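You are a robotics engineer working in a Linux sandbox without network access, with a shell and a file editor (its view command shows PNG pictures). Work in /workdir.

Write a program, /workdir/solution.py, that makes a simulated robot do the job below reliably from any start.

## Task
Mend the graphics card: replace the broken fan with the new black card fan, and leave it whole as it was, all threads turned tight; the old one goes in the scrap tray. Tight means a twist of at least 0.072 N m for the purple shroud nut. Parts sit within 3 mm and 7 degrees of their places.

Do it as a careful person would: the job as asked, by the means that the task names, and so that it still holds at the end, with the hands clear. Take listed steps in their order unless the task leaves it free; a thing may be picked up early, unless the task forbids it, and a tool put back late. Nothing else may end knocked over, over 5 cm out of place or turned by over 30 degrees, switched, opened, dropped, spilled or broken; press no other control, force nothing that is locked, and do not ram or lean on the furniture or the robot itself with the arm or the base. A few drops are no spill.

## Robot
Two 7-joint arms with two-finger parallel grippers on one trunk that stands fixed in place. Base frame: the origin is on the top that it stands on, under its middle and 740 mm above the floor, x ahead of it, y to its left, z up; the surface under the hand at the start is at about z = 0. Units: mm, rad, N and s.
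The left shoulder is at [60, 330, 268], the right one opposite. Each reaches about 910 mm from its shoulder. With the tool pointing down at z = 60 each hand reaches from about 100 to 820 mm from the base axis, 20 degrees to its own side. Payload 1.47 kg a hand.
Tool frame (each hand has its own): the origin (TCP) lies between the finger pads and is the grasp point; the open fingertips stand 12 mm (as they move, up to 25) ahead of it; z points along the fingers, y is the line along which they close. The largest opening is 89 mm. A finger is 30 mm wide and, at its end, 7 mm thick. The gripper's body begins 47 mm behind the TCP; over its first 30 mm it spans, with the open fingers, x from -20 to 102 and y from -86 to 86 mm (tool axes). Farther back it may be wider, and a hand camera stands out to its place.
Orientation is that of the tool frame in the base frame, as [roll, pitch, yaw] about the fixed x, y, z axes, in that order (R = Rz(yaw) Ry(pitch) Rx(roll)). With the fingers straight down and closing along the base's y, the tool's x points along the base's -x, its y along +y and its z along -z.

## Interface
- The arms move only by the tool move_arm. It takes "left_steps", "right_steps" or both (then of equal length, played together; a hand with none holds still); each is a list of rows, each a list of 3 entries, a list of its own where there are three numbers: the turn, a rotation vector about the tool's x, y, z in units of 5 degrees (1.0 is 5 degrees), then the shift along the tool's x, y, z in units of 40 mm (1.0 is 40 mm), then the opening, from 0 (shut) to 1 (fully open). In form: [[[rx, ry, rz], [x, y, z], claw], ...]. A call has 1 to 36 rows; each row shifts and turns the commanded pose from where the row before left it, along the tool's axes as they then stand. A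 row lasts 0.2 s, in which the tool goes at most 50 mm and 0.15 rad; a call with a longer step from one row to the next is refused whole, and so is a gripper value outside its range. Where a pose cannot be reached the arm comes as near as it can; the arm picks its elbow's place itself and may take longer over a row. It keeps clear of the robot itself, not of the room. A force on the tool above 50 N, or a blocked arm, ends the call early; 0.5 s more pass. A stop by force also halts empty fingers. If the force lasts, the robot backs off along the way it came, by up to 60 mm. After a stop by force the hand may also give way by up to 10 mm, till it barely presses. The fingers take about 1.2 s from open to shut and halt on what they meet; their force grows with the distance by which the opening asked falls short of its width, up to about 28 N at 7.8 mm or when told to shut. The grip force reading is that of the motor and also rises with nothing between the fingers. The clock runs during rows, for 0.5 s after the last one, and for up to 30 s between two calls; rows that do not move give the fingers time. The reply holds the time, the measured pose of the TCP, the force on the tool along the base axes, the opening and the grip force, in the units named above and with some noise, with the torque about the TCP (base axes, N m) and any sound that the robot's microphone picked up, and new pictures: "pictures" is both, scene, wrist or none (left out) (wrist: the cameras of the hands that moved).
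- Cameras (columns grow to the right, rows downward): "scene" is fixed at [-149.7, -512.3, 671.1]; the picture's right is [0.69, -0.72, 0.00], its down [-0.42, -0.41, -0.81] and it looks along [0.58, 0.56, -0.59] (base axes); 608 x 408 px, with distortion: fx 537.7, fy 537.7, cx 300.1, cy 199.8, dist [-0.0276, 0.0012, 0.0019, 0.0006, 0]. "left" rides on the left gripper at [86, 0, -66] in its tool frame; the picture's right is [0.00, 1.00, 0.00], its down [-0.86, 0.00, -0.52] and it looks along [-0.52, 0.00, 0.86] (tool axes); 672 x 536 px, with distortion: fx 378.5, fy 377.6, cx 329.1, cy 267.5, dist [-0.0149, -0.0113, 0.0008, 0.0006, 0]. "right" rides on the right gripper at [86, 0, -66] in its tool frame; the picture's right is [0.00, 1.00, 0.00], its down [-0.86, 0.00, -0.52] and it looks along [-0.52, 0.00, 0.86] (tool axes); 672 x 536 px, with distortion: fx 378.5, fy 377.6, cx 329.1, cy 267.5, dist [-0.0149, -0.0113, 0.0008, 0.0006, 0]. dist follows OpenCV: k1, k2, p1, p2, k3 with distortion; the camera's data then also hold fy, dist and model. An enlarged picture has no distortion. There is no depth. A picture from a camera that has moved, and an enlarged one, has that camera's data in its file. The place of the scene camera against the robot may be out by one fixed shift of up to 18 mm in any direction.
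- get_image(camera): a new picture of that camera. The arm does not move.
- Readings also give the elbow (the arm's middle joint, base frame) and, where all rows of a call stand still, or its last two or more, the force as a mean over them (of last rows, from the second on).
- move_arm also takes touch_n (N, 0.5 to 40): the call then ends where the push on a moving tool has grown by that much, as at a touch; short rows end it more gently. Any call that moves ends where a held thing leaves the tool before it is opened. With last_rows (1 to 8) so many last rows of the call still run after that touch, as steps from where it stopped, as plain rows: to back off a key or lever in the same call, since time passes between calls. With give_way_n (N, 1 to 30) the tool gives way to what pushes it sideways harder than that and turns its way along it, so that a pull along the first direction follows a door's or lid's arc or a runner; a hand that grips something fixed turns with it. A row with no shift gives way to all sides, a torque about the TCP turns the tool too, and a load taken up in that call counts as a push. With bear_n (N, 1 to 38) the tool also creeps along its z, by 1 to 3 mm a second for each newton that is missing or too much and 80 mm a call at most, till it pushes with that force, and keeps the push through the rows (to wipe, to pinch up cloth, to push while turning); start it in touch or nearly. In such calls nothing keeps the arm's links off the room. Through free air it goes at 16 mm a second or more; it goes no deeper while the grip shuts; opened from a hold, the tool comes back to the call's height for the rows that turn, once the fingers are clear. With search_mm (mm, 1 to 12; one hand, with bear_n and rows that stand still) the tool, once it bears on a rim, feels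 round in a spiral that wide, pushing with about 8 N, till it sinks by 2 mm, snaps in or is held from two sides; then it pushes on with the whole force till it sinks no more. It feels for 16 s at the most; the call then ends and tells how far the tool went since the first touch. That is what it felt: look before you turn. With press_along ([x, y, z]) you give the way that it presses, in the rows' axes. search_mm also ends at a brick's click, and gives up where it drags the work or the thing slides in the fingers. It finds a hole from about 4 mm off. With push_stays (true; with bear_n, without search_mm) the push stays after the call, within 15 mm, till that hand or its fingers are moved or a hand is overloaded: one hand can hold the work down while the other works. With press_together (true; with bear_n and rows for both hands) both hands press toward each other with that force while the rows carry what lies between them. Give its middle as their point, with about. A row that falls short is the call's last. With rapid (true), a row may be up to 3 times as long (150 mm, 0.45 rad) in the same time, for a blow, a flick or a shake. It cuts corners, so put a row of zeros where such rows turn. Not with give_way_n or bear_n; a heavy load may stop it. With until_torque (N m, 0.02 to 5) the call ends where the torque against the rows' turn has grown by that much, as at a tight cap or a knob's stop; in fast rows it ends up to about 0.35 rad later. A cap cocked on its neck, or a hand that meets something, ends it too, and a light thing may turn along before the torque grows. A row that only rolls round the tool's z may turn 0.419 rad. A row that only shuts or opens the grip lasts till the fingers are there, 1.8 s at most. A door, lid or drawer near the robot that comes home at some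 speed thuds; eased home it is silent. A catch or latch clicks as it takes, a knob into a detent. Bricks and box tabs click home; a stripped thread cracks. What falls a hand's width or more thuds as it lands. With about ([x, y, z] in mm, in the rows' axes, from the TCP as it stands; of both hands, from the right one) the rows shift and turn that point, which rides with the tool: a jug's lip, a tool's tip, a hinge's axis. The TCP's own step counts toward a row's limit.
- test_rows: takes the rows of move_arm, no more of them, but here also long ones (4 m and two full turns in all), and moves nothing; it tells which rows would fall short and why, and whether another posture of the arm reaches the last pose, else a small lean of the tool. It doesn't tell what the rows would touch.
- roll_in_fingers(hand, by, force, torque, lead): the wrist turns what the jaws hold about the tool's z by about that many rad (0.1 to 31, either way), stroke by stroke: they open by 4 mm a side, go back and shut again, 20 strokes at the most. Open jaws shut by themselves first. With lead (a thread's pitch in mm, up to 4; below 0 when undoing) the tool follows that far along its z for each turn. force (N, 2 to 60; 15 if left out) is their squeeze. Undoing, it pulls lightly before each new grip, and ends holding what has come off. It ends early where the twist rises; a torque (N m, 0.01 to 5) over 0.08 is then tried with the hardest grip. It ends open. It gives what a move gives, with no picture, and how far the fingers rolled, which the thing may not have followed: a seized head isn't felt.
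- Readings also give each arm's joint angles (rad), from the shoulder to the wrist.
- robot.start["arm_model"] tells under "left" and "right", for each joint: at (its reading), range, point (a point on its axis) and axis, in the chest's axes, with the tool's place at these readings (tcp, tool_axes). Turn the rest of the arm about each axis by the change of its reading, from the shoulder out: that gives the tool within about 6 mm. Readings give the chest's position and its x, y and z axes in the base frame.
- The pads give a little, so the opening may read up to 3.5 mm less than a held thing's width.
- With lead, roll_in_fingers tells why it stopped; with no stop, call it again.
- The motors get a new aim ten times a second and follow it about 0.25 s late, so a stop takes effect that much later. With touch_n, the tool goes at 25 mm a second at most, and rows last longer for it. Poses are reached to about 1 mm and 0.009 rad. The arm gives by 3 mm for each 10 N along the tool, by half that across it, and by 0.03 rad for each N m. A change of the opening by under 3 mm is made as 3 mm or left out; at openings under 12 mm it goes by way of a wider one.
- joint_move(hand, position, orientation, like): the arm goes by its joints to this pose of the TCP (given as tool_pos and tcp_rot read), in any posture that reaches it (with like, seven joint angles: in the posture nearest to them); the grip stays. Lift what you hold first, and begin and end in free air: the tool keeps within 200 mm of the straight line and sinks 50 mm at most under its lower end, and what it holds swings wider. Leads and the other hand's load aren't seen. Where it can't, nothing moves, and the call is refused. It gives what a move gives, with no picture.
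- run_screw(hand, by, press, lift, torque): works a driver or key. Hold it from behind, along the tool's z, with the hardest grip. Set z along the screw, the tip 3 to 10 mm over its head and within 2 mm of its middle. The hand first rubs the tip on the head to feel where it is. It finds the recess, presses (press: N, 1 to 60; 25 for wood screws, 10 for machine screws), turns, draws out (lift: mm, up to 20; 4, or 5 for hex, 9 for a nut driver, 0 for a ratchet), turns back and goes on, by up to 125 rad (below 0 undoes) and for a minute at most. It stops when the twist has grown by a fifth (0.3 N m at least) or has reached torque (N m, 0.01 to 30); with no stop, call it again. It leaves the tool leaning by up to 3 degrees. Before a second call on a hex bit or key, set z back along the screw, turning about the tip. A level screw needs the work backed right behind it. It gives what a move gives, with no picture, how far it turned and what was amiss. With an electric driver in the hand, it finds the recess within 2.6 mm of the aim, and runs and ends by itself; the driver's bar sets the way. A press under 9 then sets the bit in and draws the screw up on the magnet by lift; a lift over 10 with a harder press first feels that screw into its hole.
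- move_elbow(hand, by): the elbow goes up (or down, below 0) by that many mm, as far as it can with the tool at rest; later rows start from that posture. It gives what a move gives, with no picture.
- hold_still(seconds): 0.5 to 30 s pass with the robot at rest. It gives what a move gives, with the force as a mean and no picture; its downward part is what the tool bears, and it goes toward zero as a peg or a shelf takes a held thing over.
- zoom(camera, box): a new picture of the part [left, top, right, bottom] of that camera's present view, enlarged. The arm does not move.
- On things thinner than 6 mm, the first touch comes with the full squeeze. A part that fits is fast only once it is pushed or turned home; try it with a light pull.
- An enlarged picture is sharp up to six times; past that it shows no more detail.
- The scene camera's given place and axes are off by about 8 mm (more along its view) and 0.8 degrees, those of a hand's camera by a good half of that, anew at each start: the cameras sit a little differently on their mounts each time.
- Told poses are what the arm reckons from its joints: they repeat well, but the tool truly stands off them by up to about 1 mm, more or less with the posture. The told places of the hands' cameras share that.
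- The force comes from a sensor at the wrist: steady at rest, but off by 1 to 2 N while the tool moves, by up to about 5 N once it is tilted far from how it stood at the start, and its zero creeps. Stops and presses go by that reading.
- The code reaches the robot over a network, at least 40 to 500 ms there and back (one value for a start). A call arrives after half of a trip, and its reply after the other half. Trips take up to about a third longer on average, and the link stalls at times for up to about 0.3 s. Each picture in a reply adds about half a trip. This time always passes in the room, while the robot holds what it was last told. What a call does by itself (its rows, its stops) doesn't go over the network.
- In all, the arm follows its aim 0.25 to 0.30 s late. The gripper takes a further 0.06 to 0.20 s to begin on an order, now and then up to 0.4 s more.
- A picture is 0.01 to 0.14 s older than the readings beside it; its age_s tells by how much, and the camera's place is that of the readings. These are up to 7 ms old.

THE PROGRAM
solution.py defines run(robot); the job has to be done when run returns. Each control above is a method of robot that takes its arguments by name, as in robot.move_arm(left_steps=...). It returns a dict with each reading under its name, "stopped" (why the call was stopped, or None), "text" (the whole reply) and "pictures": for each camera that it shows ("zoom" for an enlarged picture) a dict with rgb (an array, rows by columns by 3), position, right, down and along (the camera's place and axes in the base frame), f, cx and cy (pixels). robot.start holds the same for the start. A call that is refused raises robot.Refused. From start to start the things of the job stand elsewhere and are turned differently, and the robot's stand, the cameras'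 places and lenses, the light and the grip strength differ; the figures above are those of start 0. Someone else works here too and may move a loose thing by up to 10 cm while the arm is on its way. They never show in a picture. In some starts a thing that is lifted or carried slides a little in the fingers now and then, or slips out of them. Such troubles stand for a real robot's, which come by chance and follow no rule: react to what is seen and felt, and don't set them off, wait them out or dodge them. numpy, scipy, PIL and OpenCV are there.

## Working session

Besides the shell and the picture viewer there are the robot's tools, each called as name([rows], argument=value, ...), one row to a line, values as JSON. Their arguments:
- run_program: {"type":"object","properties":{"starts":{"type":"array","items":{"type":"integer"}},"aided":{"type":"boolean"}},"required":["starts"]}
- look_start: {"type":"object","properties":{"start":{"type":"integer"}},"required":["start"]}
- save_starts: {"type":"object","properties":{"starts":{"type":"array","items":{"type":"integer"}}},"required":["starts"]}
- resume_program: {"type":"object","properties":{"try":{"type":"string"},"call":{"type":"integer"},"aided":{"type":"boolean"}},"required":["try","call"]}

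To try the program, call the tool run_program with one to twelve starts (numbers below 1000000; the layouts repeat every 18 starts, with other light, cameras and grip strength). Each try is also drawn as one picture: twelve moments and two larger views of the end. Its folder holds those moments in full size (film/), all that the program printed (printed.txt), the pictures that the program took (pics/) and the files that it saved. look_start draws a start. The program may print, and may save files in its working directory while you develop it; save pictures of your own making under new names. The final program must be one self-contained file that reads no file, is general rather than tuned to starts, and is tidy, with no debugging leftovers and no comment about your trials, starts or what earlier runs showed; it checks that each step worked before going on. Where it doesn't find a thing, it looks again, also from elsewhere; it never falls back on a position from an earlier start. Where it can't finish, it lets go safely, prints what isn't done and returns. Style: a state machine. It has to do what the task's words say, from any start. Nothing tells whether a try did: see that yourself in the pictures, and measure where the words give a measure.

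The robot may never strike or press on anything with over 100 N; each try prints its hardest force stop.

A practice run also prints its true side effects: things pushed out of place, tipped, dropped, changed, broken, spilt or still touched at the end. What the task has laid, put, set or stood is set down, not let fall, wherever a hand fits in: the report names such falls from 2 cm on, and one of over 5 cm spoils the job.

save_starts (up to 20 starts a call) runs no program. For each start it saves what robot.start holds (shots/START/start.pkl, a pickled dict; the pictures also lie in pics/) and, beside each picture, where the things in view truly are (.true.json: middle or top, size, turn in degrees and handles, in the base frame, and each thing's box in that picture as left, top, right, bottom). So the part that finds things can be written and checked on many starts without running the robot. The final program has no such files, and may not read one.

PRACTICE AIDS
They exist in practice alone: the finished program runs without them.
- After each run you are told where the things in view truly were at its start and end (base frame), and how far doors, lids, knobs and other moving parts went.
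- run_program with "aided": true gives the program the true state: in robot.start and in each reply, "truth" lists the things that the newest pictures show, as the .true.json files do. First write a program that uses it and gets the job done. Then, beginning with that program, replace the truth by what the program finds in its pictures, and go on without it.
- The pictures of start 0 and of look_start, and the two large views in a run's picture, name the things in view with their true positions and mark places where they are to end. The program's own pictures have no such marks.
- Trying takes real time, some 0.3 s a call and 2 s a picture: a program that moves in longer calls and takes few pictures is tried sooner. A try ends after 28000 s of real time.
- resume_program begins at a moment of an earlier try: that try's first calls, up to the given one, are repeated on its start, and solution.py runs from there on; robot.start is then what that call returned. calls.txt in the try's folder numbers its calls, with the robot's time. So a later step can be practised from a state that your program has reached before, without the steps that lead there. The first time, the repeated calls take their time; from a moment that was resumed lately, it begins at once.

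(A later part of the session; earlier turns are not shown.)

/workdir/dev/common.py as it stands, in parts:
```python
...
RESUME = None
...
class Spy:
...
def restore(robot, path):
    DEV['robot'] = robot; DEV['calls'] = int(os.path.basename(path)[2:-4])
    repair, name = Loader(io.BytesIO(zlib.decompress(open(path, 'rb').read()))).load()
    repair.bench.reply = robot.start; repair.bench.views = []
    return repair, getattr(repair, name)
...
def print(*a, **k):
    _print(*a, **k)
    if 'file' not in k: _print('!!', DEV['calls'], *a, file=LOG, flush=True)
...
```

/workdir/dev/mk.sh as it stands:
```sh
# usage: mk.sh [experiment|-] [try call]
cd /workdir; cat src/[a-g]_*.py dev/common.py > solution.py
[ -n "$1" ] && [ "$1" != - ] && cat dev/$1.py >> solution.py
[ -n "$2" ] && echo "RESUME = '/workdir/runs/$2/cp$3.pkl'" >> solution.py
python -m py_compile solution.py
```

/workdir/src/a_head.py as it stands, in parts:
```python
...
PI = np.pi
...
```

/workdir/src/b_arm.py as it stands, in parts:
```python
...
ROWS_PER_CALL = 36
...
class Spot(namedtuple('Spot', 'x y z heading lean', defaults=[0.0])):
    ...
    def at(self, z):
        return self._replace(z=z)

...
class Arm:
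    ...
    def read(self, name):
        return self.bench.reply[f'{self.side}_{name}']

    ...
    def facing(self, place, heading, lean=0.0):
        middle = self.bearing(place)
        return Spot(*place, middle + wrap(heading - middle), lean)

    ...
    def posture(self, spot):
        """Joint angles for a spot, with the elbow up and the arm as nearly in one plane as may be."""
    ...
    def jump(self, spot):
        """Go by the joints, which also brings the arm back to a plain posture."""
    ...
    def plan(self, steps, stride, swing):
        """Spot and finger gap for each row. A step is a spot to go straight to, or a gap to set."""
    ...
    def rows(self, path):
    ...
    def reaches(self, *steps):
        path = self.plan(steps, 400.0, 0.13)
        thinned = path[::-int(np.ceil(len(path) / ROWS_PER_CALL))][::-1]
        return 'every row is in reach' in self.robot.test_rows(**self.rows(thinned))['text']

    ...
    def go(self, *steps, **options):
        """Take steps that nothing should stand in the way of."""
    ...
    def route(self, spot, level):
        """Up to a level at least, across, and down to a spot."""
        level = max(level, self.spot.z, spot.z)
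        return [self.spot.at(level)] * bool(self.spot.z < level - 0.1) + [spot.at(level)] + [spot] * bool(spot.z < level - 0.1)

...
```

run_program(starts=[0,55,57])

```text
start 0: the program ran to its end; ended at 1788 s after 653 calls; force stops 0; side effects: none; picture: runs/022_start0/film.png
truly, at the start (base frame, mm): black card fan middle [330.0, -64.0, 36.0], turned -90.0 degrees; black card fan middle [430.0, -196.0, 6.0], turned 92.0 degrees; white fan shroud middle [330.0, -100.0, 45.0], turned -90.0 degrees; purple shroud nut middle [309.0, -24.0, 52.0], turned -90.0 degrees; purple shroud nut middle [351.0, -24.0, 52.0], turned -90.0 degrees; purple shroud nut middle [309.0, -176.0, 52.0], turned -90.0 degrees; purple shroud nut middle [351.0, -176.0, 52.0], turned -90.0 degrees; broken fan middle [330.0, -136.0, 36.0], turned -90.0 degrees; scrap tray top [315.0, 130.0, 4.0], turned -90.0 degrees; scrap tray middle [315.0, 130.0, 12.0], turned -90.0 degrees; twin fan card middle [330.0, -100.0, 34.0], turned -90.0 degrees; graphics card leaflet middle [610.0, -208.0, 133.0], turned -95.0 degrees; blue controller card middle [390.0, 363.0, 36.0], turned -90.0 degrees; yellow backup module middle [280.0, 345.0, 20.0], turned -90.0 degrees
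truly, at the end (base frame, mm): black card fan middle [330.0, -64.0, 36.0], turned -90.0 degrees; black card fan middle [330.0, -136.0, 36.0], turned 90.0 degrees; white fan shroud middle [329.0, -100.0, 45.0], turned -90.0 degrees; purple shroud nut middle [309.0, -24.0, 52.0], turned -29.0 degrees; purple shroud nut middle [351.0, -24.0, 52.0], turned -31.0 degrees; purple shroud nut middle [309.0, -176.0, 52.0], turned -34.0 degrees; purple shroud nut middle [351.0, -176.0, 52.0], turned -32.0 degrees; broken fan middle [317.0, 130.0, 10.0], turned -90.0 degrees; scrap tray top [315.0, 130.0, 4.0], turned -90.0 degrees; twin fan card middle [330.0, -100.0, 34.0], turned -90.0 degrees; scrap tray middle [315.0, 130.0, 12.0], turned -90.0 degrees; white air filter middle [365.0, 460.0, 35.0], turned -90.0 degrees; black cage fan middle [290.0, 490.0, 22.0], turned -90.0 degrees; black cage fan middle [235.0, 490.0, 22.0], turned -90.0 degrees; graphics card leaflet middle [610.0, -208.0, 133.0], turned -95.0 degrees; black cage fan middle [290.0, 415.0, 22.0], turned -90.0 degrees
start_nut: the fingers missed the nut
The card is mended.

start 55: the program ran to its end; ended at 757 s after 445 calls; force stops 0; side effects: pressed on wallx- with the arm or base; picture: runs/022_start55/film.png
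truly, at the start (base frame, mm): black card fan middle [230.0, -14.0, 36.0], turned -90.0 degrees; white fan shroud middle [230.0, -50.0, 45.0], turned -90.0 degrees; purple shroud nut middle [209.0, 26.0, 52.0], turned -90.0 degrees; purple shroud nut middle [251.0, 26.0, 52.0], turned -90.0 degrees; purple shroud nut middle [209.0, -126.0, 52.0], turned -90.0 degrees; purple shroud nut middle [251.0, -126.0, 52.0], turned -90.0 degrees; broken fan middle [230.0, -86.0, 36.0], turned -90.0 degrees; scrap tray top [215.0, 180.0, 4.0], turned -90.0 degrees; graphics card leaflet middle [482.0, 67.0, 133.0], turned -86.0 degrees; scrap tray middle [215.0, 180.0, 12.0], turned -90.0 degrees; blue controller card middle [290.0, 413.0, 36.0], turned -90.0 degrees; twin fan card middle [230.0, -50.0, 34.0], turned -90.0 degrees; yellow backup module middle [180.0, 395.0, 20.0], turned -90.0 degrees; white air filter middle [315.0, 510.0, 35.0], turned -90.0 degrees
truly, at the end (base frame, mm): black card fan middle [230.0, -13.0, 36.0], turned -90.0 degrees; black card fan middle [264.0, -270.0, 6.0], turned 90.0 degrees; white fan shroud middle [114.0, -49.0, 10.0], turned -90.0 degrees; purple shroud nut middle [139.0, 85.0, 7.0], turned -5.0 degrees; purple shroud nut middle [300.0, 105.0, 7.0], turned -15.0 degrees; purple shroud nut middle [240.0, -210.0, 7.0], turned -43.0 degrees; purple shroud nut middle [285.0, -210.0, 7.0], turned -49.0 degrees; broken fan middle [216.0, 180.0, 10.0], turned -90.0 degrees; scrap tray top [215.0, 180.0, 4.0], turned -90.0 degrees; twin fan card middle [230.0, -49.0, 34.0], turned -90.0 degrees; white air filter middle [265.0, 510.0, 35.0], turned -90.0 degrees; white air filter middle [315.0, 510.0, 35.0], turned -90.0 degrees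; blue controller card middle [290.0, 413.0, 36.0], turned -90.0 degrees; black cage fan middle [190.0, 540.0, 22.0], turned -90.0 degrees; black cage fan middle [190.0, 465.0, 22.0], turned -90.0 degrees; yellow backup module middle [180.0, 395.0, 20.0], turned -90.0 degrees
scrap_fan: the scrap tray was not found
seat_fan: the fingers met something by the new fan
seat_fan: the arm fell short
seat_fan: stopped in row 21 (right hand): the arm was blocked (forearm on something outside); the commanded pose is now the measured one
seat_fan: stopped in row 20 (right hand): the arm was blocked (forearm on something outside); the commanded pose is now the measured one
seat_fan: stopped in row 20 (right hand): the arm was blocked (forearm on something outside); the commanded pose is now the measured one
seat_fan: stopped in row 21 (right hand): the arm was blocked (forearm on something outside); the commanded pose is now the measured one
Not done: seat the new fan, put the shroud back, turn the nuts tight

start 57: the program ran to its end; ended at 687 s after 564 calls; force stops 0; side effects: none; picture: runs/022_start57/film.png
truly, at the start (base frame, mm): black card fan middle [180.0, -14.0, 36.0], turned -90.0 degrees; black card fan middle [293.0, 58.0, 6.0], turned -49.0 degrees; white fan shroud middle [180.0, -50.0, 45.0], turned -90.0 degrees; purple shroud nut middle [159.0, 26.0, 52.0], turned -90.0 degrees; purple shroud nut middle [201.0, 26.0, 52.0], turned -90.0 degrees; purple shroud nut middle [159.0, -126.0, 52.0], turned -90.0 degrees; purple shroud nut middle [201.0, -126.0, 52.0], turned -90.0 degrees; broken fan middle [180.0, -86.0, 36.0], turned -90.0 degrees; scrap tray top [165.0, 180.0, 4.0], turned -90.0 degrees; graphics card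 leaflet middle [450.0, 9.0, 133.0], turned -88.0 degrees; scrap tray middle [165.0, 180.0, 12.0], turned -90.0 degrees; twin fan card middle [180.0, -50.0, 34.0], turned -90.0 degrees; blue controller card middle [240.0, 413.0, 36.0], turned -90.0 degrees
truly, at the end (base frame, mm): black card fan middle [180.0, -14.0, 36.0], turned -90.0 degrees; black card fan middle [293.0, 58.0, 6.0], turned -49.0 degrees; white fan shroud middle [-56.0, -151.0, 10.0], turned -90.0 degrees; purple shroud nut middle [91.0, 85.0, 7.0], turned -2.0 degrees; purple shroud nut middle [255.0, 115.0, 7.0], turned 2.0 degrees; purple shroud nut middle [235.0, -209.0, 7.0], turned -33.0 degrees; purple shroud nut middle [270.0, -185.0, 7.0], turned -33.0 degrees; broken fan middle [180.0, -86.0, 36.0], turned -90.0 degrees; scrap tray top [165.0, 180.0, 4.0], turned -90.0 degrees; white air filter middle [265.0, 510.0, 35.0], turned -90.0 degrees; white air filter middle [215.0, 510.0, 35.0], turned -90.0 degrees; blue controller card middle [240.0, 413.0, 36.0], turned -90.0 degrees; graphics card leaflet middle [450.0, 9.0, 133.0], turned -88.0 degrees; twin fan card middle [180.0, -50.0, 34.0], turned -90.0 degrees; black cage fan middle [140.0, 540.0, 22.0], turned -90.0 degrees; black cage fan middle [140.0, 465.0, 22.0], turned -90.0 degrees
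scrap_fan: the scrap tray was not found
scrap_fan: the scrap tray was not found
scrap_fan: the scrap tray was not found
scrap_fan: the scrap tray was not found
scrap_fan: the scrap tray was not found
scrap_fan: the scrap tray was not found
scrap_fan: the scrap tray was not found
Not done: put the broken fan in the scrap tray, seat the new fan, put the shroud back, turn the nuts tight
```

```bash
cd /workdir && grep -v -E "stroke|twist" runs/022_start0/log.txt | cut -c1-150 | sed -n 1,200p | awk 'NR>55'
```

```text
   258 sight new fan [430.11 -195.57 12.42] off [-1.36 0.07 0.42] tilt 0.004 support 1.000
   258 miss 121.160
   260 grip [0.36 -0.17 14.68] opening 50.100
   263 slid new fan [-0.28 -0.12 -0.31] [0.00 -0.00 0.00] support 1.000
   266 lowered [0.67 0.00 0.11] [-0.30 0.00 0.90]
== seat_fan turn 0 call 268 t 626.5
   274 card [0.24 0.11 0.00] 0.003 support 0.745
   277 sight new fan [330.21 -136.02 42.29] off [-0.43 0.23 0.18] tilt 0.004 support 1.000
   277 miss 0.425
== fit_shroud turn 0 call 277 t 641.0
   280 sight shroud [215.69 -99.71 10.98] off [0.07 0.36 0.00] tilt 0.026 support 0.791
   280 miss 120.039
   282 grip [0.17 0.16 26.61] opening 12.000
   285 slid shroud [-0.00 -0.07 0.09] [-0.00 -0.02 -0.00] support 0.738
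   288 lowered [-0.37 0.17 1.28] [0.10 -0.40 1.20]
== fit_shroud turn 0 call 290 t 665.4
   293 sight shroud [329.44 -100.18 45.76] off [-0.36 -0.21 -0.51] tilt 0.024 support 0.862
   293 miss 1.945
== start_nut turn 0 call 293 t 667.5
   296 sight nut [310.10 -260.00 13.50] off [0.05 -0.08 -0.00] tilt 0.000 support 0.969
   298 grip [-0.12 0.02 15.00] opening 16.000
   301 slid nut [-0.03 -0.15 -0.46] [-0.00 0.01 0.00] support 1.000
   302 stud [-0.19 -0.05 0.00] 0.750
   305 lowered [0.05 -0.04 0.03] [0.20 -0.10 0.60]
== tighten_nut turn 0 call 307 t 689.5
   309 elbow 33.718 [-37.0, -322.1, 548.9] [-0.23 0.31 -0.25]
   314 on stud [-0.11 -0.05 3.73] support 1.000
== check_nut_home turn 0 call 379 t 929.3
   385 on stud [-0.42 0.18 -0.03] support 0.992
== start_nut turn 1 call 385 t 948.6
   388 sight nut [354.88 -260.63 13.50] off [-0.04 0.15 -0.00] tilt 0.000 support 0.984
!! 390 start_nut: the fingers missed the nut
== start_nut turn 1 call 392 t 964.9
   395 sight nut [354.88 -260.63 13.50] off [0.00 0.00 0.00] tilt 0.000 support 0.000
   399 sight nut [292.66 -274.48 13.50] off [-62.22 -13.85 -0.00] tilt 0.000 support 0.984
   399 sight nut [354.88 -260.63 13.50] off [0.00 0.00 0.00] tilt 0.000 support 0.000
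   400 sight nut [292.63 -274.57 13.50] off [-62.25 -13.94 -0.00] tilt 0.000 support 0.953
   400 sight nut [279.23 -172.84 13.50] off [-75.65 87.79 -0.00] tilt 0.000 support 0.462
   400 sight nut [244.88 -260.63 13.50] off [-110.00 0.00 0.00] tilt 0.000 support 0.000
   401 sight nut [354.88 -370.63 13.50] off [0.00 -110.00 0.00] tilt 0.000 support 0.000
   402 sight nut [279.25 -172.73 13.50] off [-75.63 87.90 -0.00] tilt 0.000 support 0.500
   402 sight nut [356.68 -150.19 13.50] off [1.80 110.44 0.00] tilt 0.000 support 0.125
   403 sight nut [464.88 -260.63 13.50] off [110.00 0.00 0.00] tilt 0.000 support 0.000
   404 sight nut [292.62 -274.42 13.50] off [-62.26 -13.79 -0.00] tilt 0.000 support 1.000
   404 sight nut [244.88 -370.63 13.50] off [-110.00 -110.00 0.00] tilt 0.000 support 0.000
   405 sight nut [279.24 -172.73 13.50] off [-75.64 87.90 -0.00] tilt 0.000 support 0.391
   405 sight nut [244.88 -150.63 13.50] off [-110.00 110.00 0.00] tilt 0.000 support 0.000
   406 sight nut [464.88 -370.63 13.50] off [110.00 -110.00 0.00] tilt 0.000 support 0.000
   407 sight nut [464.88 -150.63 13.50] off [110.00 110.00 0.00] tilt 0.000 support 0.000
   410 sight nut [292.84 -275.53 13.50] off [-62.04 -14.90 -0.00] tilt 0.000 support 0.984
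   413 sight nut [293.56 -274.47 13.50] off [0.72 1.06 0.00] tilt 0.000 support 0.969
   415 grip [-0.50 0.46 16.00] opening 16.000
   418 slid nut [-0.36 -0.03 -0.47] [-0.00 0.00 0.00] support 1.000
   419 stud [-0.13 -0.07 0.00] 0.708
   422 lowered [0.39 1.22 4.13] [-0.40 0.00 0.10]
   423 STOP stopped in row 1 (right hand): it sank and bears again, or is held from two sides; the commanded pose is now t [351.3, -174.9, 78.7]
   423 felt [-0.58 0.93 -0.38] [-0.43 -0.20 5.44] stopped in row 1 (right hand): it sank and bears again, or is held from two sides; the commanded pos
== tighten_nut turn 1 call 426 t 1018.0
   431 on stud [-0.48 -0.22 3.96] support 0.992
== check_nut_home turn 1 call 489 t 1247.2
   494 on stud [-0.57 0.09 -0.30] support 1.000
== start_nut turn 2 call 494 t 1263.7
   497 sight nut [404.79 50.06 13.50] off [-0.04 -0.10 -0.00] tilt 0.000 support 0.984
   499 grip [0.50 0.06 15.10] opening 15.200
   502 slid nut [0.18 0.18 -0.43] [0.00 0.01 0.00] support 0.795
   503 stud [1.18 -0.30 -0.00] 0.458
   506 lowered [-0.55 0.79 0.09] [-0.50 1.00 1.00]
== tighten_nut turn 2 call 508 t 1287.4
   513 on stud [0.49 -0.14 3.66] support 0.992
== check_nut_home turn 2 call 570 t 1505.3
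   575 on stud [0.47 0.15 -0.32] support 0.992
== start_nut turn 3 call 575 t 1522.0
   578 sight nut [245.11 39.58 13.50] off [0.04 0.16 -0.00] tilt 0.000 support 0.969
   580 grip [0.80 -0.44 15.20] opening 14.800
   583 slid nut [0.16 -0.02 -0.20] [0.00 0.01 0.00] support 1.000
   584 stud [1.22 -0.17 -0.00] 0.500
   587 lowered [-0.01 -0.15 4.11] [-1.30 1.30 0.50]
   588 STOP stopped in row 1 (right hand): it sank and bears again, or is held from two sides; the commanded pose is now t [308.3, -25.4, 77.9]
   588 felt [-1.05 -0.07 -0.08] [-2.53 1.38 5.64] stopped in row 1 (right hand): it sank and bears again, or is held from two sides; the commanded pos
== tighten_nut turn 3 call 591 t 1555.2
   596 on stud [0.54 -0.06 4.09] support 1.000
== check_nut_home turn 3 call 647 t 1769.1
   652 on stud [0.35 0.08 -0.09] support 0.984
!! 653 The card is mended.
```

```bash
cd /workdir && grep -E "stroke|twist" runs/022_start0/log.txt | cut -c1-120 | awk '$3>=7 || /twist/'; echo; grep -A60 "== lift_shroud" runs/022_start55/log.txt | cut -c1-150 | head -120; grep -A14 -m1 "== scrap_fan" runs/022_start57/log.txt | cut -c1-150; head -8 runs/022_start57/log.txt
```

```text
   353 stroke 7 -4.590 [0.0, 0.01, -0.02] [-0.20 0.20 0.30] 16.000 False
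   358 stroke 8 -0.822 [0.03, 0.0, -0.01] [-0.20 -0.10 0.30] 15.600 True
   359 twist 0.020 15.600
   360 twist 0.030 15.600
   361 twist 0.030 15.600
   362 twist 0.020 15.200
   363 twist 0.010 15.200
   364 twist 0.030 14.800
   365 twist 0.040 14.800
   366 twist 0.050 14.800
   367 twist 0.070 14.800
   368 twist 0.080 14.800
   369 twist 0.080 14.800
   370 twist 0.100 14.800
   374 stroke 9 -0.011 [-0.01, -0.02, -0.06] [0.50 -0.30 0.20] 15.600 True
   375 twist 0.110 15.600
   376 twist 0.130 15.600
   377 twist 0.140 15.600
   470 stroke 7 -4.590 [0.02, -0.09, -0.01] [-0.50 0.30 1.10] 16.000 False
   475 stroke 8 -0.913 [-0.07, 0.01, -0.02] [0.20 0.10 0.90] 15.200 True
   476 twist -0.020 15.200
   477 twist 0.030 15.200
   478 twist 0.040 15.200
   479 twist 0.070 14.800
   480 twist 0.060 14.800
   481 twist 0.070 14.800
   482 twist 0.060 14.800
   483 twist 0.080 14.800
   484 twist 0.080 14.800
   485 twist 0.070 14.800
   486 twist 0.120 14.800
   487 twist 0.130 14.800
   552 stroke 7 -4.590 [-0.11, -0.07, 0.02] [-0.90 1.00 0.50] 15.600 False
   557 stroke 8 -0.811 [-0.05, -0.01, -0.05] [-0.60 0.90 0.20] 16.000 True
   558 twist 0.070 16.000
   559 twist 0.080 16.000
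   560 twist 0.020 16.000
   561 twist 0.110 16.000
   562 twist 0.040 16.000
   563 twist 0.060 16.000
   564 twist 0.100 16.000
   565 twist 0.180 16.000
   566 twist 0.050 16.000
   567 twist 0.120 16.000
   568 twist 0.130 16.000
   635 stroke 7 -4.590 [-0.14, -0.12, -0.01] [-1.70 1.60 0.60] 15.200 False
   640 stroke 8 -0.881 [-0.11, -0.12, -0.04] [-1.50 0.60 0.30] 15.600 True
   641 twist 0.070 15.600
   642 twist 0.090 15.600
   643 twist 0.090 15.600
   644 twist 0.120 15.600
   645 twist 0.120 15.600

== lift_shroud turn 0 call 214 t 505.4
   217 sight shroud [230.15 -49.31 45.31] off [-0.17 0.84 0.31] tilt 0.014 support 0.837
   219 grip [0.30 0.76 27.99] opening 12.100
   220 park shroud [115.00 -50.00 10.00]
   225 lowered [-0.47 0.60 0.92] [0.30 -0.10 0.80]
== lift_shroud turn 0 call 227 t 527.7
   230 sight shroud [115.03 -48.89 10.40] off [0.50 0.51 -0.52] tilt 0.017 support 0.798
== scrap_fan turn 0 call 230 t 529.6
   237 sight scrap tray [234.02 179.85 33.51] off [18.87 2.42 9.51] tilt 0.006 support 0.937
   240 sight scrap tray [215.21 180.22 23.38] off [-18.82 0.37 -10.13] tilt 0.004 support 1.000
   245 sight scrap tray [234.17 180.51 33.29] off [18.97 0.29 9.92] tilt 0.006 support 0.937
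   251 sight scrap tray [216.35 180.75 23.39] off [-17.82 0.24 -9.90] tilt 0.012 support 1.000
   251 sight scrap tray [261.38 181.68 60.80] off [27.21 1.17 27.51] tilt 0.016 support 0.572
   252 sight scrap tray [216.41 180.65 23.32] off [-17.76 0.14 -9.97] tilt 0.011 support 1.000
   252 sight scrap tray [131.09 176.47 25.73] off [-103.08 -4.04 -7.56] tilt 0.008 support 0.059
   253 sight scrap tray [221.54 175.77 23.92] off [-12.63 -4.74 -9.37] tilt 0.016 support 0.487
   253 sight scrap tray [232.31 68.44 22.08] off [-1.87 -112.07 -11.21] tilt 0.236 support 0.401
   254 sight scrap tray [216.41 180.74 23.52] off [-17.76 0.23 -9.78] tilt 0.014 support 1.000
   254 sight scrap tray [234.17 292.93 24.18] off [0.00 112.42 -9.11] tilt 0.022 support 0.145
   255 sight scrap tray [338.19 177.47 24.99] off [104.02 -3.04 -8.31] tilt 0.050 support 0.039
   256 sight scrap tray [216.15 180.63 22.97] off [-18.02 0.12 -10.33] tilt 0.014 support 1.000
   256 sight scrap tray [127.47 65.38 22.80] off [-106.70 -115.13 -10.49] tilt 0.004 support 0.099
   257 sight scrap tray [219.35 185.87 22.13] off [-14.82 5.36 -11.16] tilt 0.039 support 0.914
   257 sight scrap tray [124.17 293.94 24.26] off [-110.00 113.43 -9.03] tilt 0.031 support 0.079
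   258 sight scrap tray [343.11 70.51 24.13] off [108.94 -110.00 -9.16] tilt 0.001 support 0.007
   259 sight scrap tray [337.87 300.09 25.37] off [103.70 119.58 -7.92] tilt 0.067 support 0.013
   262 sight scrap tray [225.25 183.62 13.04] off [-8.92 3.11 -20.25] tilt 0.140 support 0.836
   262 sight scrap tray [221.55 175.87 32.76] off [-12.62 -4.64 -0.53] tilt 0.387 support 0.711
   265 sight scrap tray [215.12 180.20 23.64] off [-6.43 4.34 -9.12] tilt 0.004 support 1.000
   270 sight scrap tray [234.06 180.37 33.24] off [18.94 0.17 9.60] tilt 0.006 support 0.945
   273 sight scrap tray [215.42 180.02 23.54] off [-18.63 -0.35 -9.69] tilt 0.005 support 1.000
!! 273 scrap_fan: the scrap tray was not found
== scrap_fan turn 0 call 275 t 572.9
   281 sight scrap tray [216.32 180.71 23.50] off [0.90 0.69 -0.05] tilt 0.012 support 1.000
   281 sight scrap tray [216.31 180.71 23.48] off [0.89 0.69 -0.06] tilt 0.012 support 1.000
   282 sight scrap tray [105.42 180.02 24.00] off [-110.00 0.00 0.46] tilt 0.005 support 0.000
   283 sight scrap tray [216.53 180.75 24.06] off [1.11 0.73 0.52] tilt 0.017 support 1.000
   283 sight scrap tray [220.74 58.66 23.26] off [5.32 -121.36 -0.29] tilt 0.288 support 0.184
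   284 sight scrap tray [216.37 180.68 23.78] off [0.94 0.66 0.24] tilt 0.014 support 1.000
   284 sight scrap tray [215.85 290.02 23.62] off [0.42 110.00 0.07] tilt 0.015 support 0.039
   285 sight scrap tray [216.34 180.70 23.84] off [0.92 0.68 0.29] tilt 0.006 support 1.000
   285 sight scrap tray [323.00 180.13 23.68] off [107.58 0.11 0.14] tilt 0.039 support 0.132
   286 sight scrap tray [104.92 69.92 23.67] off [-110.51 -110.10 0.13] tilt 0.005 support 0.000
   287 sight scrap tray [212.78 180.95 20.35] off [-2.64 0.93 -3.19] tilt 0.057 support 1.000
   287 sight scrap tray [105.42 290.02 24.00] off [-110.00 110.00 0.46] tilt 0.005 support 0.000
   288 sight scrap tray [221.40 175.78 24.11] off [5.97 -4.24 0.57] tilt 0.005 support 0.310
   288 sight scrap tray [324.46 70.02 24.38] off [109.04 -110.00 0.83] tilt 0.011 support 0.079
   289 sight scrap tray [228.18 180.73 23.92] off [12.76 0.71 0.37] tilt 0.005 support 0.570
   289 sight scrap tray [324.68 290.02 24.29] off [109.25 110.00 0.75] tilt 0.007 support 0.007
   292 sight scrap tray [226.91 184.30 11.54] off [11.48 4.28 -12.00] tilt 0.139 support 0.836
   292 sight scrap tray [226.93 184.31 11.48] off [11.51 4.29 -12.07] tilt 0.138 support 0.842
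   293 sight scrap tray [226.93 184.31 11.52] off [11.50 4.29 -12.03] tilt 0.139 support 0.836
   293 sight scrap tray [226.94 184.32 11.49] off [11.51 4.30 -12.05] tilt 0.139 support 0.836
   294 sight scrap tray [226.91 184.30 11.65] off [11.49 4.28 -11.89] tilt 0.139 support 0.836
   294 sight scrap tray [226.95 184.31 11.55] off [11.52 4.29 -11.99] tilt 0.139 support 0.836
   295 sight scrap tray [226.91 184.31 11.59] off [11.49 4.29 -11.95] tilt 0.139 support 0.836
   295 sight scrap tray [226.93 184.32 11.54] off [11.51 4.30 -12.01] tilt 0.139 support 0.836
   296 sight scrap tray [226.88 184.24 11.68] off [11.46 4.22 -11.87] tilt 0.140 support 0.836
   296 sight scrap tray [226.91 184.25 11.61] off [11.48 4.23 -11.94] tilt 0.139 support 0.836
   297 sight scrap tray [227.11 184.38 11.20] off [11.69 4.36 -12.34] tilt 0.137 support 0.842
   297 sight scrap tray [216.19 184.73 17.86] off [0.77 4.71 -5.68] tilt 0.109 support 0.789
   298 sight scrap tray [226.97 184.33 11.58] off [11.55 4.31 -11.96] tilt 0.139 support 0.836
   298 sight scrap tray [227.19 184.42 10.97] off [11.77 4.40 -12.57] tilt 0.136 support 0.836
   299 sight scrap tray [226.91 184.31 11.65] off [11.48 4.28 -11.90] tilt 0.140 support 0.836
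   299 sight scrap tray [226.93 184.31 11.60] off [11.50 4.29 -11.94] tilt 0.139 support 0.836
   300 sight scrap tray [227.20 184.24 11.05] off [11.77 4.22 -12.50] tilt 0.135 support 0.873
== scrap_fan turn 0 call 235 t 556.8
   255 sight scrap tray [163.88 180.91 24.91] off [-2.54 4.43 0.91] tilt 0.003 support 1.000
   255 sight scrap tray [163.88 180.91 24.91] off [-2.54 4.43 0.91] tilt 0.003 support 1.000
   256 sight scrap tray [163.91 180.83 24.80] off [-2.51 4.35 0.80] tilt 0.004 support 1.000
   256 sight scrap tray [56.41 178.51 23.63] off [-110.01 2.02 -0.37] tilt 0.011 support 0.013
   257 sight scrap tray [163.87 180.85 24.73] off [-2.55 4.37 0.73] tilt 0.002 support 1.000
   257 sight scrap tray [162.87 62.89 26.03] off [-3.56 -113.59 2.03] tilt 0.017 support 0.224
   258 sight scrap tray [163.93 180.86 24.96] off [-2.49 4.37 0.96] tilt 0.004 support 1.000
   258 sight scrap tray [164.53 286.49 24.57] off [-1.89 110.01 0.57] tilt 0.004 support 0.059
   259 sight scrap tray [163.87 180.94 25.06] off [-2.56 4.45 1.06] tilt 0.001 support 1.000
   259 sight scrap tray [271.10 179.23 24.53] off [104.67 2.75 0.53] tilt 0.054 support 0.138
   260 sight scrap tray [56.42 59.94 25.86] off [-110.00 -116.54 1.86] tilt 0.058 support 0.053
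   261 sight scrap tray [162.91 186.17 19.82] off [-3.52 9.68 -4.18] tilt 0.076 support 0.910
   261 sight scrap tray [56.42 286.48 24.00] off [-110.00 110.00 0.00] tilt 0.000 support 0.000
   262 sight scrap tray [167.51 175.57 23.12] off [1.08 -0.91 -0.88] tilt 0.007 support 0.638
== clear_view turn 0 call 0 t 0.0
== find_card turn 0 call 2 t 4.9
   33 mount [3.93 1.63 -4.84] scatter 0.107 9
== find_parts turn 0 call 33 t 55.8
   33 card [179.36 -51.72 0.00] 0.000 tray [166.42 176.48 24.00] fan [294.35 58.11 12.00]
== undo_nut turn 0 call 33 t 55.8
   36 elbow 29.829 [33.0, -504.8, 507.0] [0.23 -0.38 0.35]
   41 elbow 45.899 [-68.2, -454.9, 506.0] [-0.27 -0.08 -0.35]
```

```bash
cd /workdir && grep -A70 -m1 "== seat_fan" runs/022_start55/log.txt | cut -c1-170 | head -50; awk '$1>=345 && $1<=420' runs/022_start55/trace.txt | cut -c1-150 | head -50
```

```text
== seat_fan turn 0 call 336 t 629.1
   342 card [-0.75 1.12 -0.00] 0.005 support 0.630
   350 sight new fan [177.75 -224.89 11.83] off [-0.83 -1.85 -0.17] tilt 0.003 support 1.000
   350 miss 156.394
!! 351 seat_fan: the fingers met something by the new fan
== seat_fan turn 0 call 353 t 645.6
!! 354 seat_fan: the arm fell short
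== seat_fan turn 0 call 356 t 650.7
   362 card [0.22 -0.28 0.00] 0.005 support 0.661
   369 STOP stopped in row 21 (right hand): the arm was blocked (forearm on something outside); the commanded pose is now  [181.3, -214.9, 127.7]
!! 369 seat_fan: stopped in row 21 (right hand): the arm was blocked (forearm on something outside); the commanded pose is now the measured one
== seat_fan turn 0 call 371 t 665.5
   377 card [0.15 0.10 0.00] 0.002 support 0.651
   384 STOP stopped in row 20 (right hand): the arm was blocked (forearm on something outside); the commanded pose is now  [181.5, -201.0, 125.6]
!! 384 seat_fan: stopped in row 20 (right hand): the arm was blocked (forearm on something outside); the commanded pose is now the measured one
== seat_fan turn 0 call 386 t 681.8
   392 card [-0.27 -0.05 -0.00] 0.006 support 0.656
   399 STOP stopped in row 20 (right hand): the arm was blocked (forearm on something outside); the commanded pose is now  [183.1, -201.7, 127.6]
!! 399 seat_fan: stopped in row 20 (right hand): the arm was blocked (forearm on something outside); the commanded pose is now the measured one
== seat_fan turn 0 call 401 t 699.9
   407 card [0.20 -0.10 0.00] 0.002 support 0.667
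   414 STOP stopped in row 21 (right hand): the arm was blocked (forearm on something outside); the commanded pose is now  [182.8, -216.9, 126.8]
!! 414 seat_fan: stopped in row 21 (right hand): the arm was blocked (forearm on something outside); the commanded pose is now the measured one
== seat_fan turn 0 call 416 t 716.1
   418 elbow 33.552 [86.1, -394.9, 557.0] [0.12 -0.54 -0.50]
   424 card [-0.28 0.01 -0.00] 0.004 support 0.630
   432 elbow 35.256 [-19.1, -522.9, 481.0] [-0.44 -0.14 0.54]
   434 sight new fan [177.80 -224.95 11.70] off [0.05 -0.06 -0.13] tilt 0.003 support 1.000
   434 miss 156.143
   436 grip [-0.32 0.39 18.64] opening 50.000
   437 park new fan [265.00 -270.00 12.00]
   442 lowered [-0.32 -0.39 -0.28] [0.30 -0.70 1.50]
!! 445 Not done: seat the new fan, put the shroud back, turn the nuts tight
349 move_arm 640.5 [183.4, -223.6, 109.9] [0.67, -0.92, -0.126, 3.067, 0.016, 1.159, 0.597] [-94.0, -460.0, 487.1] 63.9 [0.82, -0.02, 0.52] [0.07, 0.0
351 move_arm 643.4 [193.2, -224.9, 117.1] [1.033, -1.03, -0.595, 3.03, -0.38, 1.227, 0.92] [-31.9, -542.0, 456.0] 63.9 [0.2, -0.5, -0.5] [0.05, 0.04, 
352 move_arm 644.8 [195.5, -219.0, 120.9] [1.065, -1.033, -0.602, 3.018, -0.386, 1.225, 0.932] [-24.9, -545.0, 454.9] 72.1 [0.5, -0.2, 0.5] [0.06, 0.0
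353 move_arm 645.6 [195.4, -219.0, 120.9] [1.065, -1.033, -0.602, 3.018, -0.386, 1.225, 0.932] [-24.9, -545.0, 454.9] 72.1 [0.56, -0.16, 0.62] [0.08, 
354 move_arm 648.7 [228.8, -42.2, 132.8] [1.639, -0.401, -0.611, 2.669, -0.311, 0.812, 0.56] [95.2, -403.0, 555.0] 88.7 [0.85, 0.35, 0.29] [0.08, 0.07
355 move_arm 649.7 [228.7, -42.3, 133.7] [1.637, -0.4, -0.604, 2.665, -0.314, 0.819, 0.567] [95.1, -401.8, 555.0] 88.7 [0.6, -0.3, 0.4] [0.08, 0.04, 0
356 move_arm 650.7 [228.8, -42.3, 132.6] [1.637, -0.396, -0.606, 2.667, -0.314, 0.815, 0.567] [95.0, -401.0, 555.0] 88.7 [0.5, -0.4, 0.2] [0.09, 0.04,
357 move_arm 652.5 [229.4, -50.2, 124.6] [1.651, -0.4, -0.641, 2.686, -0.33, 0.806, 0.576] [97.0, -403.0, 554.0] 88.7 [0.75, -0.35, 0.41] [0.09, 0.04,
360 move_arm 656.4 [230.0, -49.0, 125.0] [1.388, -0.342, -0.368, 2.686, -0.176, 0.784, 1.859] [69.0, -385.0, 559.9] 88.7 [0.66, -0.22, 0.5] [0.03, 0.0
369 move_arm 663.0 [181.3, -214.9, 127.7] [1.496, -1.103, -0.642, 2.983, -0.6, 1.421, 0.0] [73.0, -573.9, 437.9] 63.9 [0.8, 0.0, 0.2] [0.04, 0.11, -0.
370 move_arm 664.5 [181.2, -213.6, 128.2] [1.497, -1.101, -0.642, 2.979, -0.599, 1.419, 0.0] [74.0, -573.9, 438.0] 72.1 [0.7, -0.3, 0.5] [0.1, 0.07, -
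371 move_arm 665.5 [181.7, -214.4, 127.3] [1.492, -1.107, -0.634, 2.988, -0.604, 1.417, 0.005] [71.9, -575.0, 437.1] 72.1 [0.3, -0.3, 0.4] [0.09, 0.02
372 move_arm 668.7 [229.3, -49.3, 124.8] [1.744, -0.424, -0.733, 2.677, -0.384, 0.824, 0.621] [109.1, -407.9, 551.0] 88.7 [0.78, -0.13, 0.58] [0.05, 0
375 move_arm 672.5 [230.1, -49.1, 125.3] [1.492, -0.36, -0.478, 2.684, -0.229, 0.792, 1.897] [79.0, -390.9, 559.0] 88.7 [0.6, -0.17, 0.4] [0.09, 0.05,
384 move_arm 679.5 [181.5, -201.0, 125.6] [1.6, -1.063, -0.716, 2.95, -0.634, 1.398, 0.105] [102.1, -566.0, 444.8] 63.9 [0.6, -0.1, 0.5] [0.08, 0.05, 
385 move_arm 680.8 [181.6, -200.9, 125.6] [1.604, -1.056, -0.71, 2.948, -0.634, 1.398, 0.11] [101.8, -564.0, 446.9] 72.1 [0.8, -0.1, 0.7] [0.08, 0.09,
386 move_arm 681.8 [181.6, -200.9, 125.6] [1.604, -1.056, -0.71, 2.948, -0.634, 1.398, 0.11] [101.8, -564.0, 446.9] 72.1 [0.7, -0.3, 0.8] [0.11, 0.07,
387 move_arm 685.0 [230.2, -49.4, 126.0] [1.826, -0.459, -0.819, 2.67, -0.442, 0.846, 0.66] [121.9, -415.0, 547.1] 88.7 [0.72, -0.27, 0.49] [0.08, 0.0
390 move_arm 688.8 [229.7, -49.1, 125.0] [1.581, -0.379, -0.569, 2.684, -0.281, 0.798, 1.946] [89.0, -397.0, 556.9] 88.7 [0.55, -0.39, 0.43] [0.07, 0.
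399 move_arm 697.5 [183.1, -201.7, 127.6] [1.656, -1.105, -0.75, 2.941, -0.677, 1.445, 0.138] [117.1, -571.0, 434.0] 63.9 [0.7, -0.2, 0.4] [0.09, 0.07
400 move_arm 698.8 [183.3, -201.7, 127.4] [1.656, -1.105, -0.761, 2.937, -0.675, 1.445, 0.127] [117.1, -571.0, 434.0] 72.1 [0.5, -0.3, 0.5] [0.09, 0.0
401 move_arm 699.9 [183.3, -201.7, 127.4] [1.656, -1.105, -0.761, 2.937, -0.675, 1.445, 0.127] [117.1, -571.0, 434.0] 72.1 [0.5, -0.3, 0.4] [0.09, 0.0
402 move_arm 703.3 [228.9, -49.2, 125.1] [1.923, -0.508, -0.906, 2.669, -0.531, 0.873, 0.74] [138.1, -422.9, 540.1] 88.7 [0.54, -0.32, 0.49] [0.09, 0.
405 move_arm 707.1 [229.8, -49.3, 125.7] [1.655, -0.394, -0.641, 2.677, -0.323, 0.812, 1.97] [96.8, -401.0, 555.1] 88.7 [0.79, -0.28, 0.5] [0.09, 0.09
414 move_arm 713.9 [182.8, -216.9, 126.8] [1.662, -1.216, -0.78, 2.965, -0.728, 1.543, 0.136] [121.2, -588.0, 405.0] 63.9 [0.8, -0.3, 0.9] [0.13, 0.07
415 move_arm 715.1 [183.2, -216.5, 127.2] [1.662, -1.215, -0.789, 2.958, -0.724, 1.543, 0.127] [120.9, -586.9, 404.8] 72.1 [0.9, -0.1, 0.8] [0.08, 0.1
416 move_arm 716.1 [183.2, -216.5, 127.2] [1.662, -1.215, -0.789, 2.958, -0.724, 1.543, 0.127] [120.9, -586.9, 404.8] 72.1 [0.8, -0.1, 0.7] [0.08, 0.0
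417 move_arm 719.4 [230.2, -49.7, 124.8] [2.025, -0.576, -1.011, 2.655, -0.616, 0.918, 0.798] [160.1, -432.7, 529.0] 88.7 [0.66, -0.35, 0.54] [0.09, 0
418 move_elbow 720.7 [230.0, -49.9, 124.5] [1.552, -0.37, -0.539, 2.684, -0.262, 0.796, 0.522] [86.1, -394.9, 557.0] 88.7 [0.8, -0.4, 0.9] [0.12, 0.08
419 move_arm 721.9 [230.1, -49.8, 124.6] [1.552, -0.37, -0.541, 2.684, -0.262, 0.796, 0.531] [86.1, -394.9, 557.0] 88.7 [0.81, -0.44, 0.74] [0.14, 0.0
```

View /workdir/runs/022_start55/film.png

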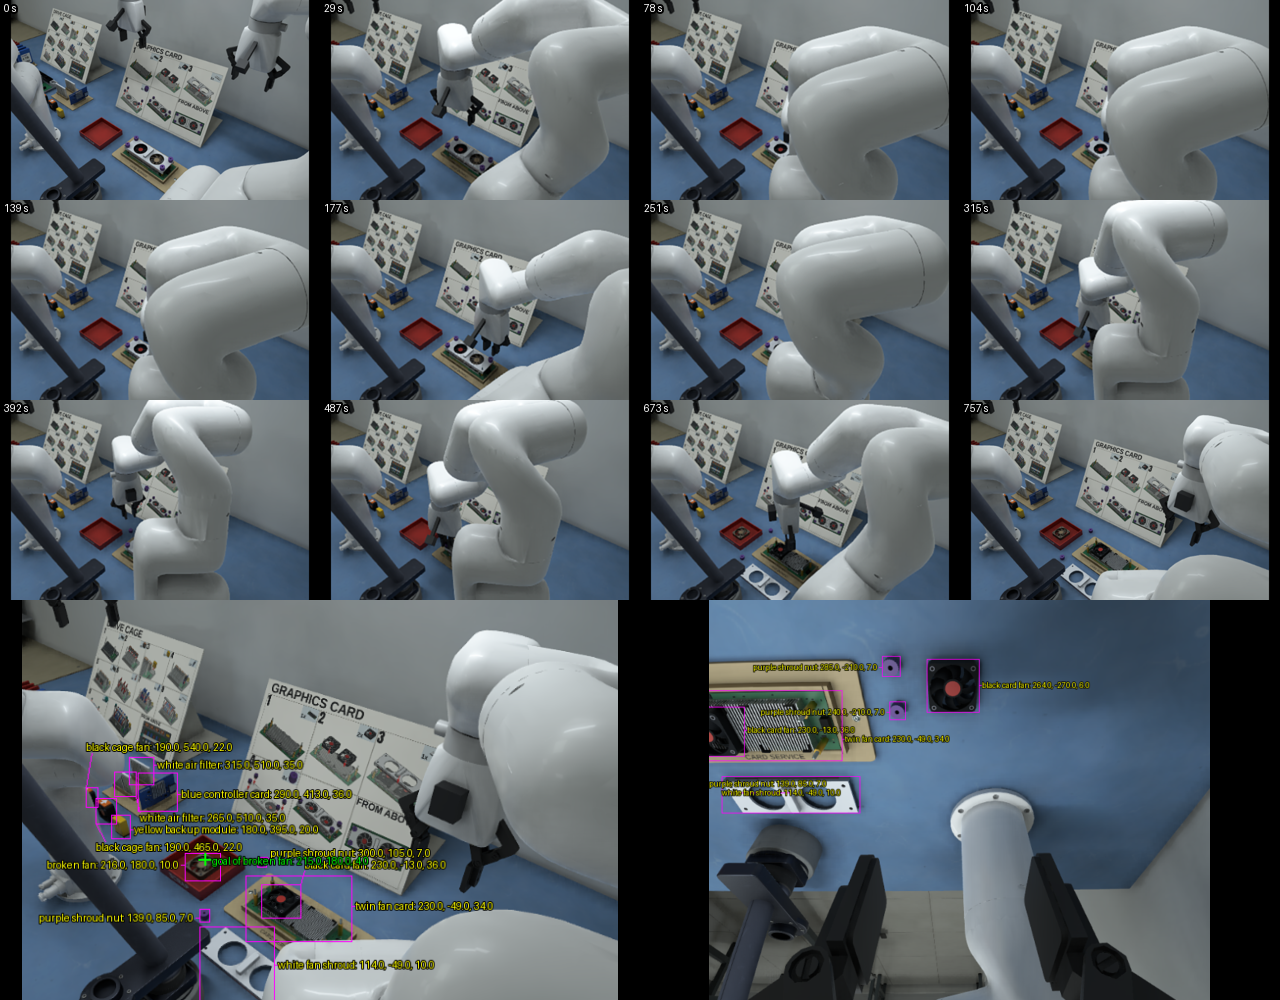

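```bash
cd /workdir && for s in 0 55 57; do python - <<E
import re,numpy as np
L=[l for l in open('runs/022_start$s/trace.txt')]
E=np.array([[int(l.split()[0])]+eval(re.findall(r'\[[^]]*\]',l)[2])+eval(re.findall(r'\[[^]]*\]',l)[0]) for l in L])
E=E[E[:,0]>2]
print($s,'min y',E[E[:,2].argmin()],'min x',E[E[:,1].argmin()],'min z',E[E[:,3].argmin()])
E
done; grep elbow runs/022_start57/log.txt | head -20
cat > dev/e_tray.py <<'E'
def run(robot):
    repair, state = restore(Spy(robot), RESUME); arm, hand = repair.arm, repair.hand
    arm.go(arm.spot.at(130)._replace(x=180, y=-20))
    for by in (100, 100):
        print(arm.read('elbow'), arm.read('joint angles'))
        repair.bench.reply = robot.move_elbow(hand='right', by=by)
    print(arm.read('elbow'), arm.read('joint angles'), arm.posture(arm.spot), repair.bench.reply['text'].split('\n')[:3])
    for z, gap in ((130, 89), (35, 64)):
      for h in (0, PI/2, PI, -PI/2):
        spot = arm.facing([165, 180, z], h)
        path = arm.plan([gap, *arm.route(spot, 130)], 400.0, 0.13)
        thinned = path[::-int(np.ceil(len(path) / ROWS_PER_CALL))][::-1]
        print(z, round(h, 1), len(thinned), robot.test_rows(**arm.rows(thinned))['text'][:260].replace('\n', ' '))
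E
sh dev/mk.sh e_tray 022_start57 235
```

```text
0 min y [  34.    74.9 -530.   488.   309.8 -177.8  190.5] min x [ 283.   -80.2 -333.9  530.9  215.3 -100.   102.8] min z [  34.    74.9 -530.   488.   309.8 -177.8  190.5]
55 min y [ 414.   121.2 -588.   405.   182.8 -216.9  126.8] min x [  40.  -117.9 -353.8  506.   209.4 -126.   120.2] min z [ 415.   120.9 -586.9  404.8  183.2 -216.5  127.2]
57 min y [ 227.    20.  -553.   462.1  -56.5 -151.1  103.9] min x [  40.  -152.  -398.   466.   158.2 -127.7  119.8] min z [ 227.    20.  -553.   462.1  -56.5 -151.1  103.9]
   36 elbow 29.829 [33.0, -504.8, 507.0] [0.23 -0.38 0.35]
   41 elbow 45.899 [-68.2, -454.9, 506.0] [-0.27 -0.08 -0.35]
   84 elbow 27.656 [18.1, -470.9, 527.0] [-0.17 0.31 0.15]
   89 elbow 36.506 [-63.2, -414.9, 526.0] [0.03 -0.69 -0.75]
```

resume_program(try="022_start57", call=235)

```text
start 57: the program ran to its end; ended at 564 s after 11 calls; force stops 0; side effects: none; picture: runs/023_start57/film.png
truly, at the start (base frame, mm): black card fan middle [180.0, -14.0, 36.0], turned -90.0 degrees; black card fan middle [293.0, 58.0, 6.0], turned -49.0 degrees; white fan shroud middle [180.0, -50.0, 45.0], turned -90.0 degrees; purple shroud nut middle [159.0, 26.0, 52.0], turned -90.0 degrees; purple shroud nut middle [201.0, 26.0, 52.0], turned -90.0 degrees; purple shroud nut middle [159.0, -126.0, 52.0], turned -90.0 degrees; purple shroud nut middle [201.0, -126.0, 52.0], turned -90.0 degrees; broken fan middle [180.0, -86.0, 36.0], turned -90.0 degrees; scrap tray top [165.0, 180.0, 4.0], turned -90.0 degrees; graphics card leaflet middle [450.0, 9.0, 133.0], turned -88.0 degrees; scrap tray middle [165.0, 180.0, 12.0], turned -90.0 degrees; twin fan card middle [180.0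, -50.0, 34.0], turned -90.0 degrees; blue controller card middle [240.0, 413.0, 36.0], turned -90.0 degrees
truly, at the end (base frame, mm): black card fan middle [180.0, -14.0, 36.0], turned -90.0 degrees; black card fan middle [293.0, 58.0, 6.0], turned -49.0 degrees; white fan shroud middle [-56.0, -151.0, 10.0], turned -90.0 degrees; purple shroud nut middle [91.0, 85.0, 7.0], turned -2.0 degrees; purple shroud nut middle [255.0, 115.0, 7.0], turned 2.0 degrees; purple shroud nut middle [235.0, -209.0, 7.0], turned -33.0 degrees; purple shroud nut middle [270.0, -185.0, 7.0], turned -33.0 degrees; broken fan middle [180.0, -86.0, 36.0], turned -90.0 degrees; twin fan card middle [180.0, -50.0, 34.0], turned -90.0 degrees; scrap tray middle [165.0, 180.0, 12.0], turned -90.0 degrees; graphics card leaflet middle [450.0, 9.0, 133.0], turned -88.0 degrees; white air filter middle [265.0, 510.0, 35.0], turned -90.0 degrees; blue controller card middle [240.0, 413.0, 36.0], turned -90.0 degrees; drive cage leaflet middle [444.0, 730.0, 133.0], turned -90.0 degrees
[152.0, -406.2, 540.9] [2.098, -0.501, -0.902, 2.646, -0.51, 0.892, -1.545]
[106.0, -392.1, 555.8] [1.805, -0.386, -0.611, 2.662, -0.302, 0.827, -1.707]
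[76.0, -382.0, 560.8] [1.543, -0.34, -0.346, 2.669, -0.162, 0.803, -1.815] [ 1.2  -0.32 -0.    2.67  0.    0.79 -1.95] ['clock: 562.4', 'left_tool_pos: [280.1, 519.9, 399.9]', 'left_tcp_rot: [-3.138, -0.002, 0.7]']
130 0 27 every row is in reach
130 1.6 15 right hand would fall short: row 13, 14, 15 (row 13: the arm would meet the other arm; short by 6.0 mm and 0.052 rad; no clear posture reaches the last pose from here; it does with the tool turned by [0.0, 0.262, 0.0] rad about the base axes)
130 3.1 3 right hand would fall short: row 3 (row 3: the arm would meet the other arm; short by 4.0 mm and 0.0 rad; no clear posture reaches the last pose from here; it does with the tool turned by [-0.192, 0.192, 0.0] rad about the base axes)
130 -1.6 20 right hand would fall short: row 20 (row 20: the arm would meet the other arm; short by 10.0 mm and 0.227 rad; no clear posture reaches the last pose from here; it does with the tool turned by [-0.192, 0.192, 0.0] rad about the base axes)
35 0 28 right hand would fall short: row 28 (row 28: the arm would meet the other arm; short by 85.0 mm and 0.0 rad; another posture of the arm reaches the last pose)
35 1.6 16 right hand would fall short: row 13, 14, 15 (row 13: the arm would meet the other arm; short by 6.0 mm and 0.052 rad; another posture of the arm reaches the last pose)
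35 3.1 4 right hand would fall short: row 3 (row 3: the arm would meet the other arm; short by 4.0 mm and 0.0 rad; another posture of the arm reaches the last pose)
35 -1.6 20 right hand would fall short: row 19 (row 19: the arm would meet the other arm; short by 5.0 mm and 0.105 rad; another posture of the arm reaches the last pose)
```

```bash
cd /workdir && cat > dev/e_tray.py <<'E'
def run(robot):
    repair, state = restore(Spy(robot), RESUME); arm, hand, idle = repair.arm, repair.hand, repair.bench.idle
    arm.go(arm.spot.at(130)._replace(x=200, y=0))
    arm.jump(arm.spot)
    print(arm.read('elbow'), arm.read('joint angles'), arm.posture(arm.spot))
    for b, r in ((0.7, 290), (0.3, 450), (1.3, 420), (1.75, 420), (2.15, 420)):
      idle.jump(idle.facing([60 + r * np.cos(b), 330 + r * np.sin(b), 400], b))
      out = []
      for place in ([165, 180, 35], [190, 260, 35], [110, 130, 35]):
        out.append(''.join('+' if arm.reaches(64, *arm.route(arm.facing(place, h, lean), 130)) else '-' for lean in (0, 0.25, -0.25) for h in (0, PI/2, PI, -PI/2)))
      print(b, out, idle.read('elbow'))
E
sh dev/mk.sh e_tray 022_start57 235
```

```text
(no output)
```

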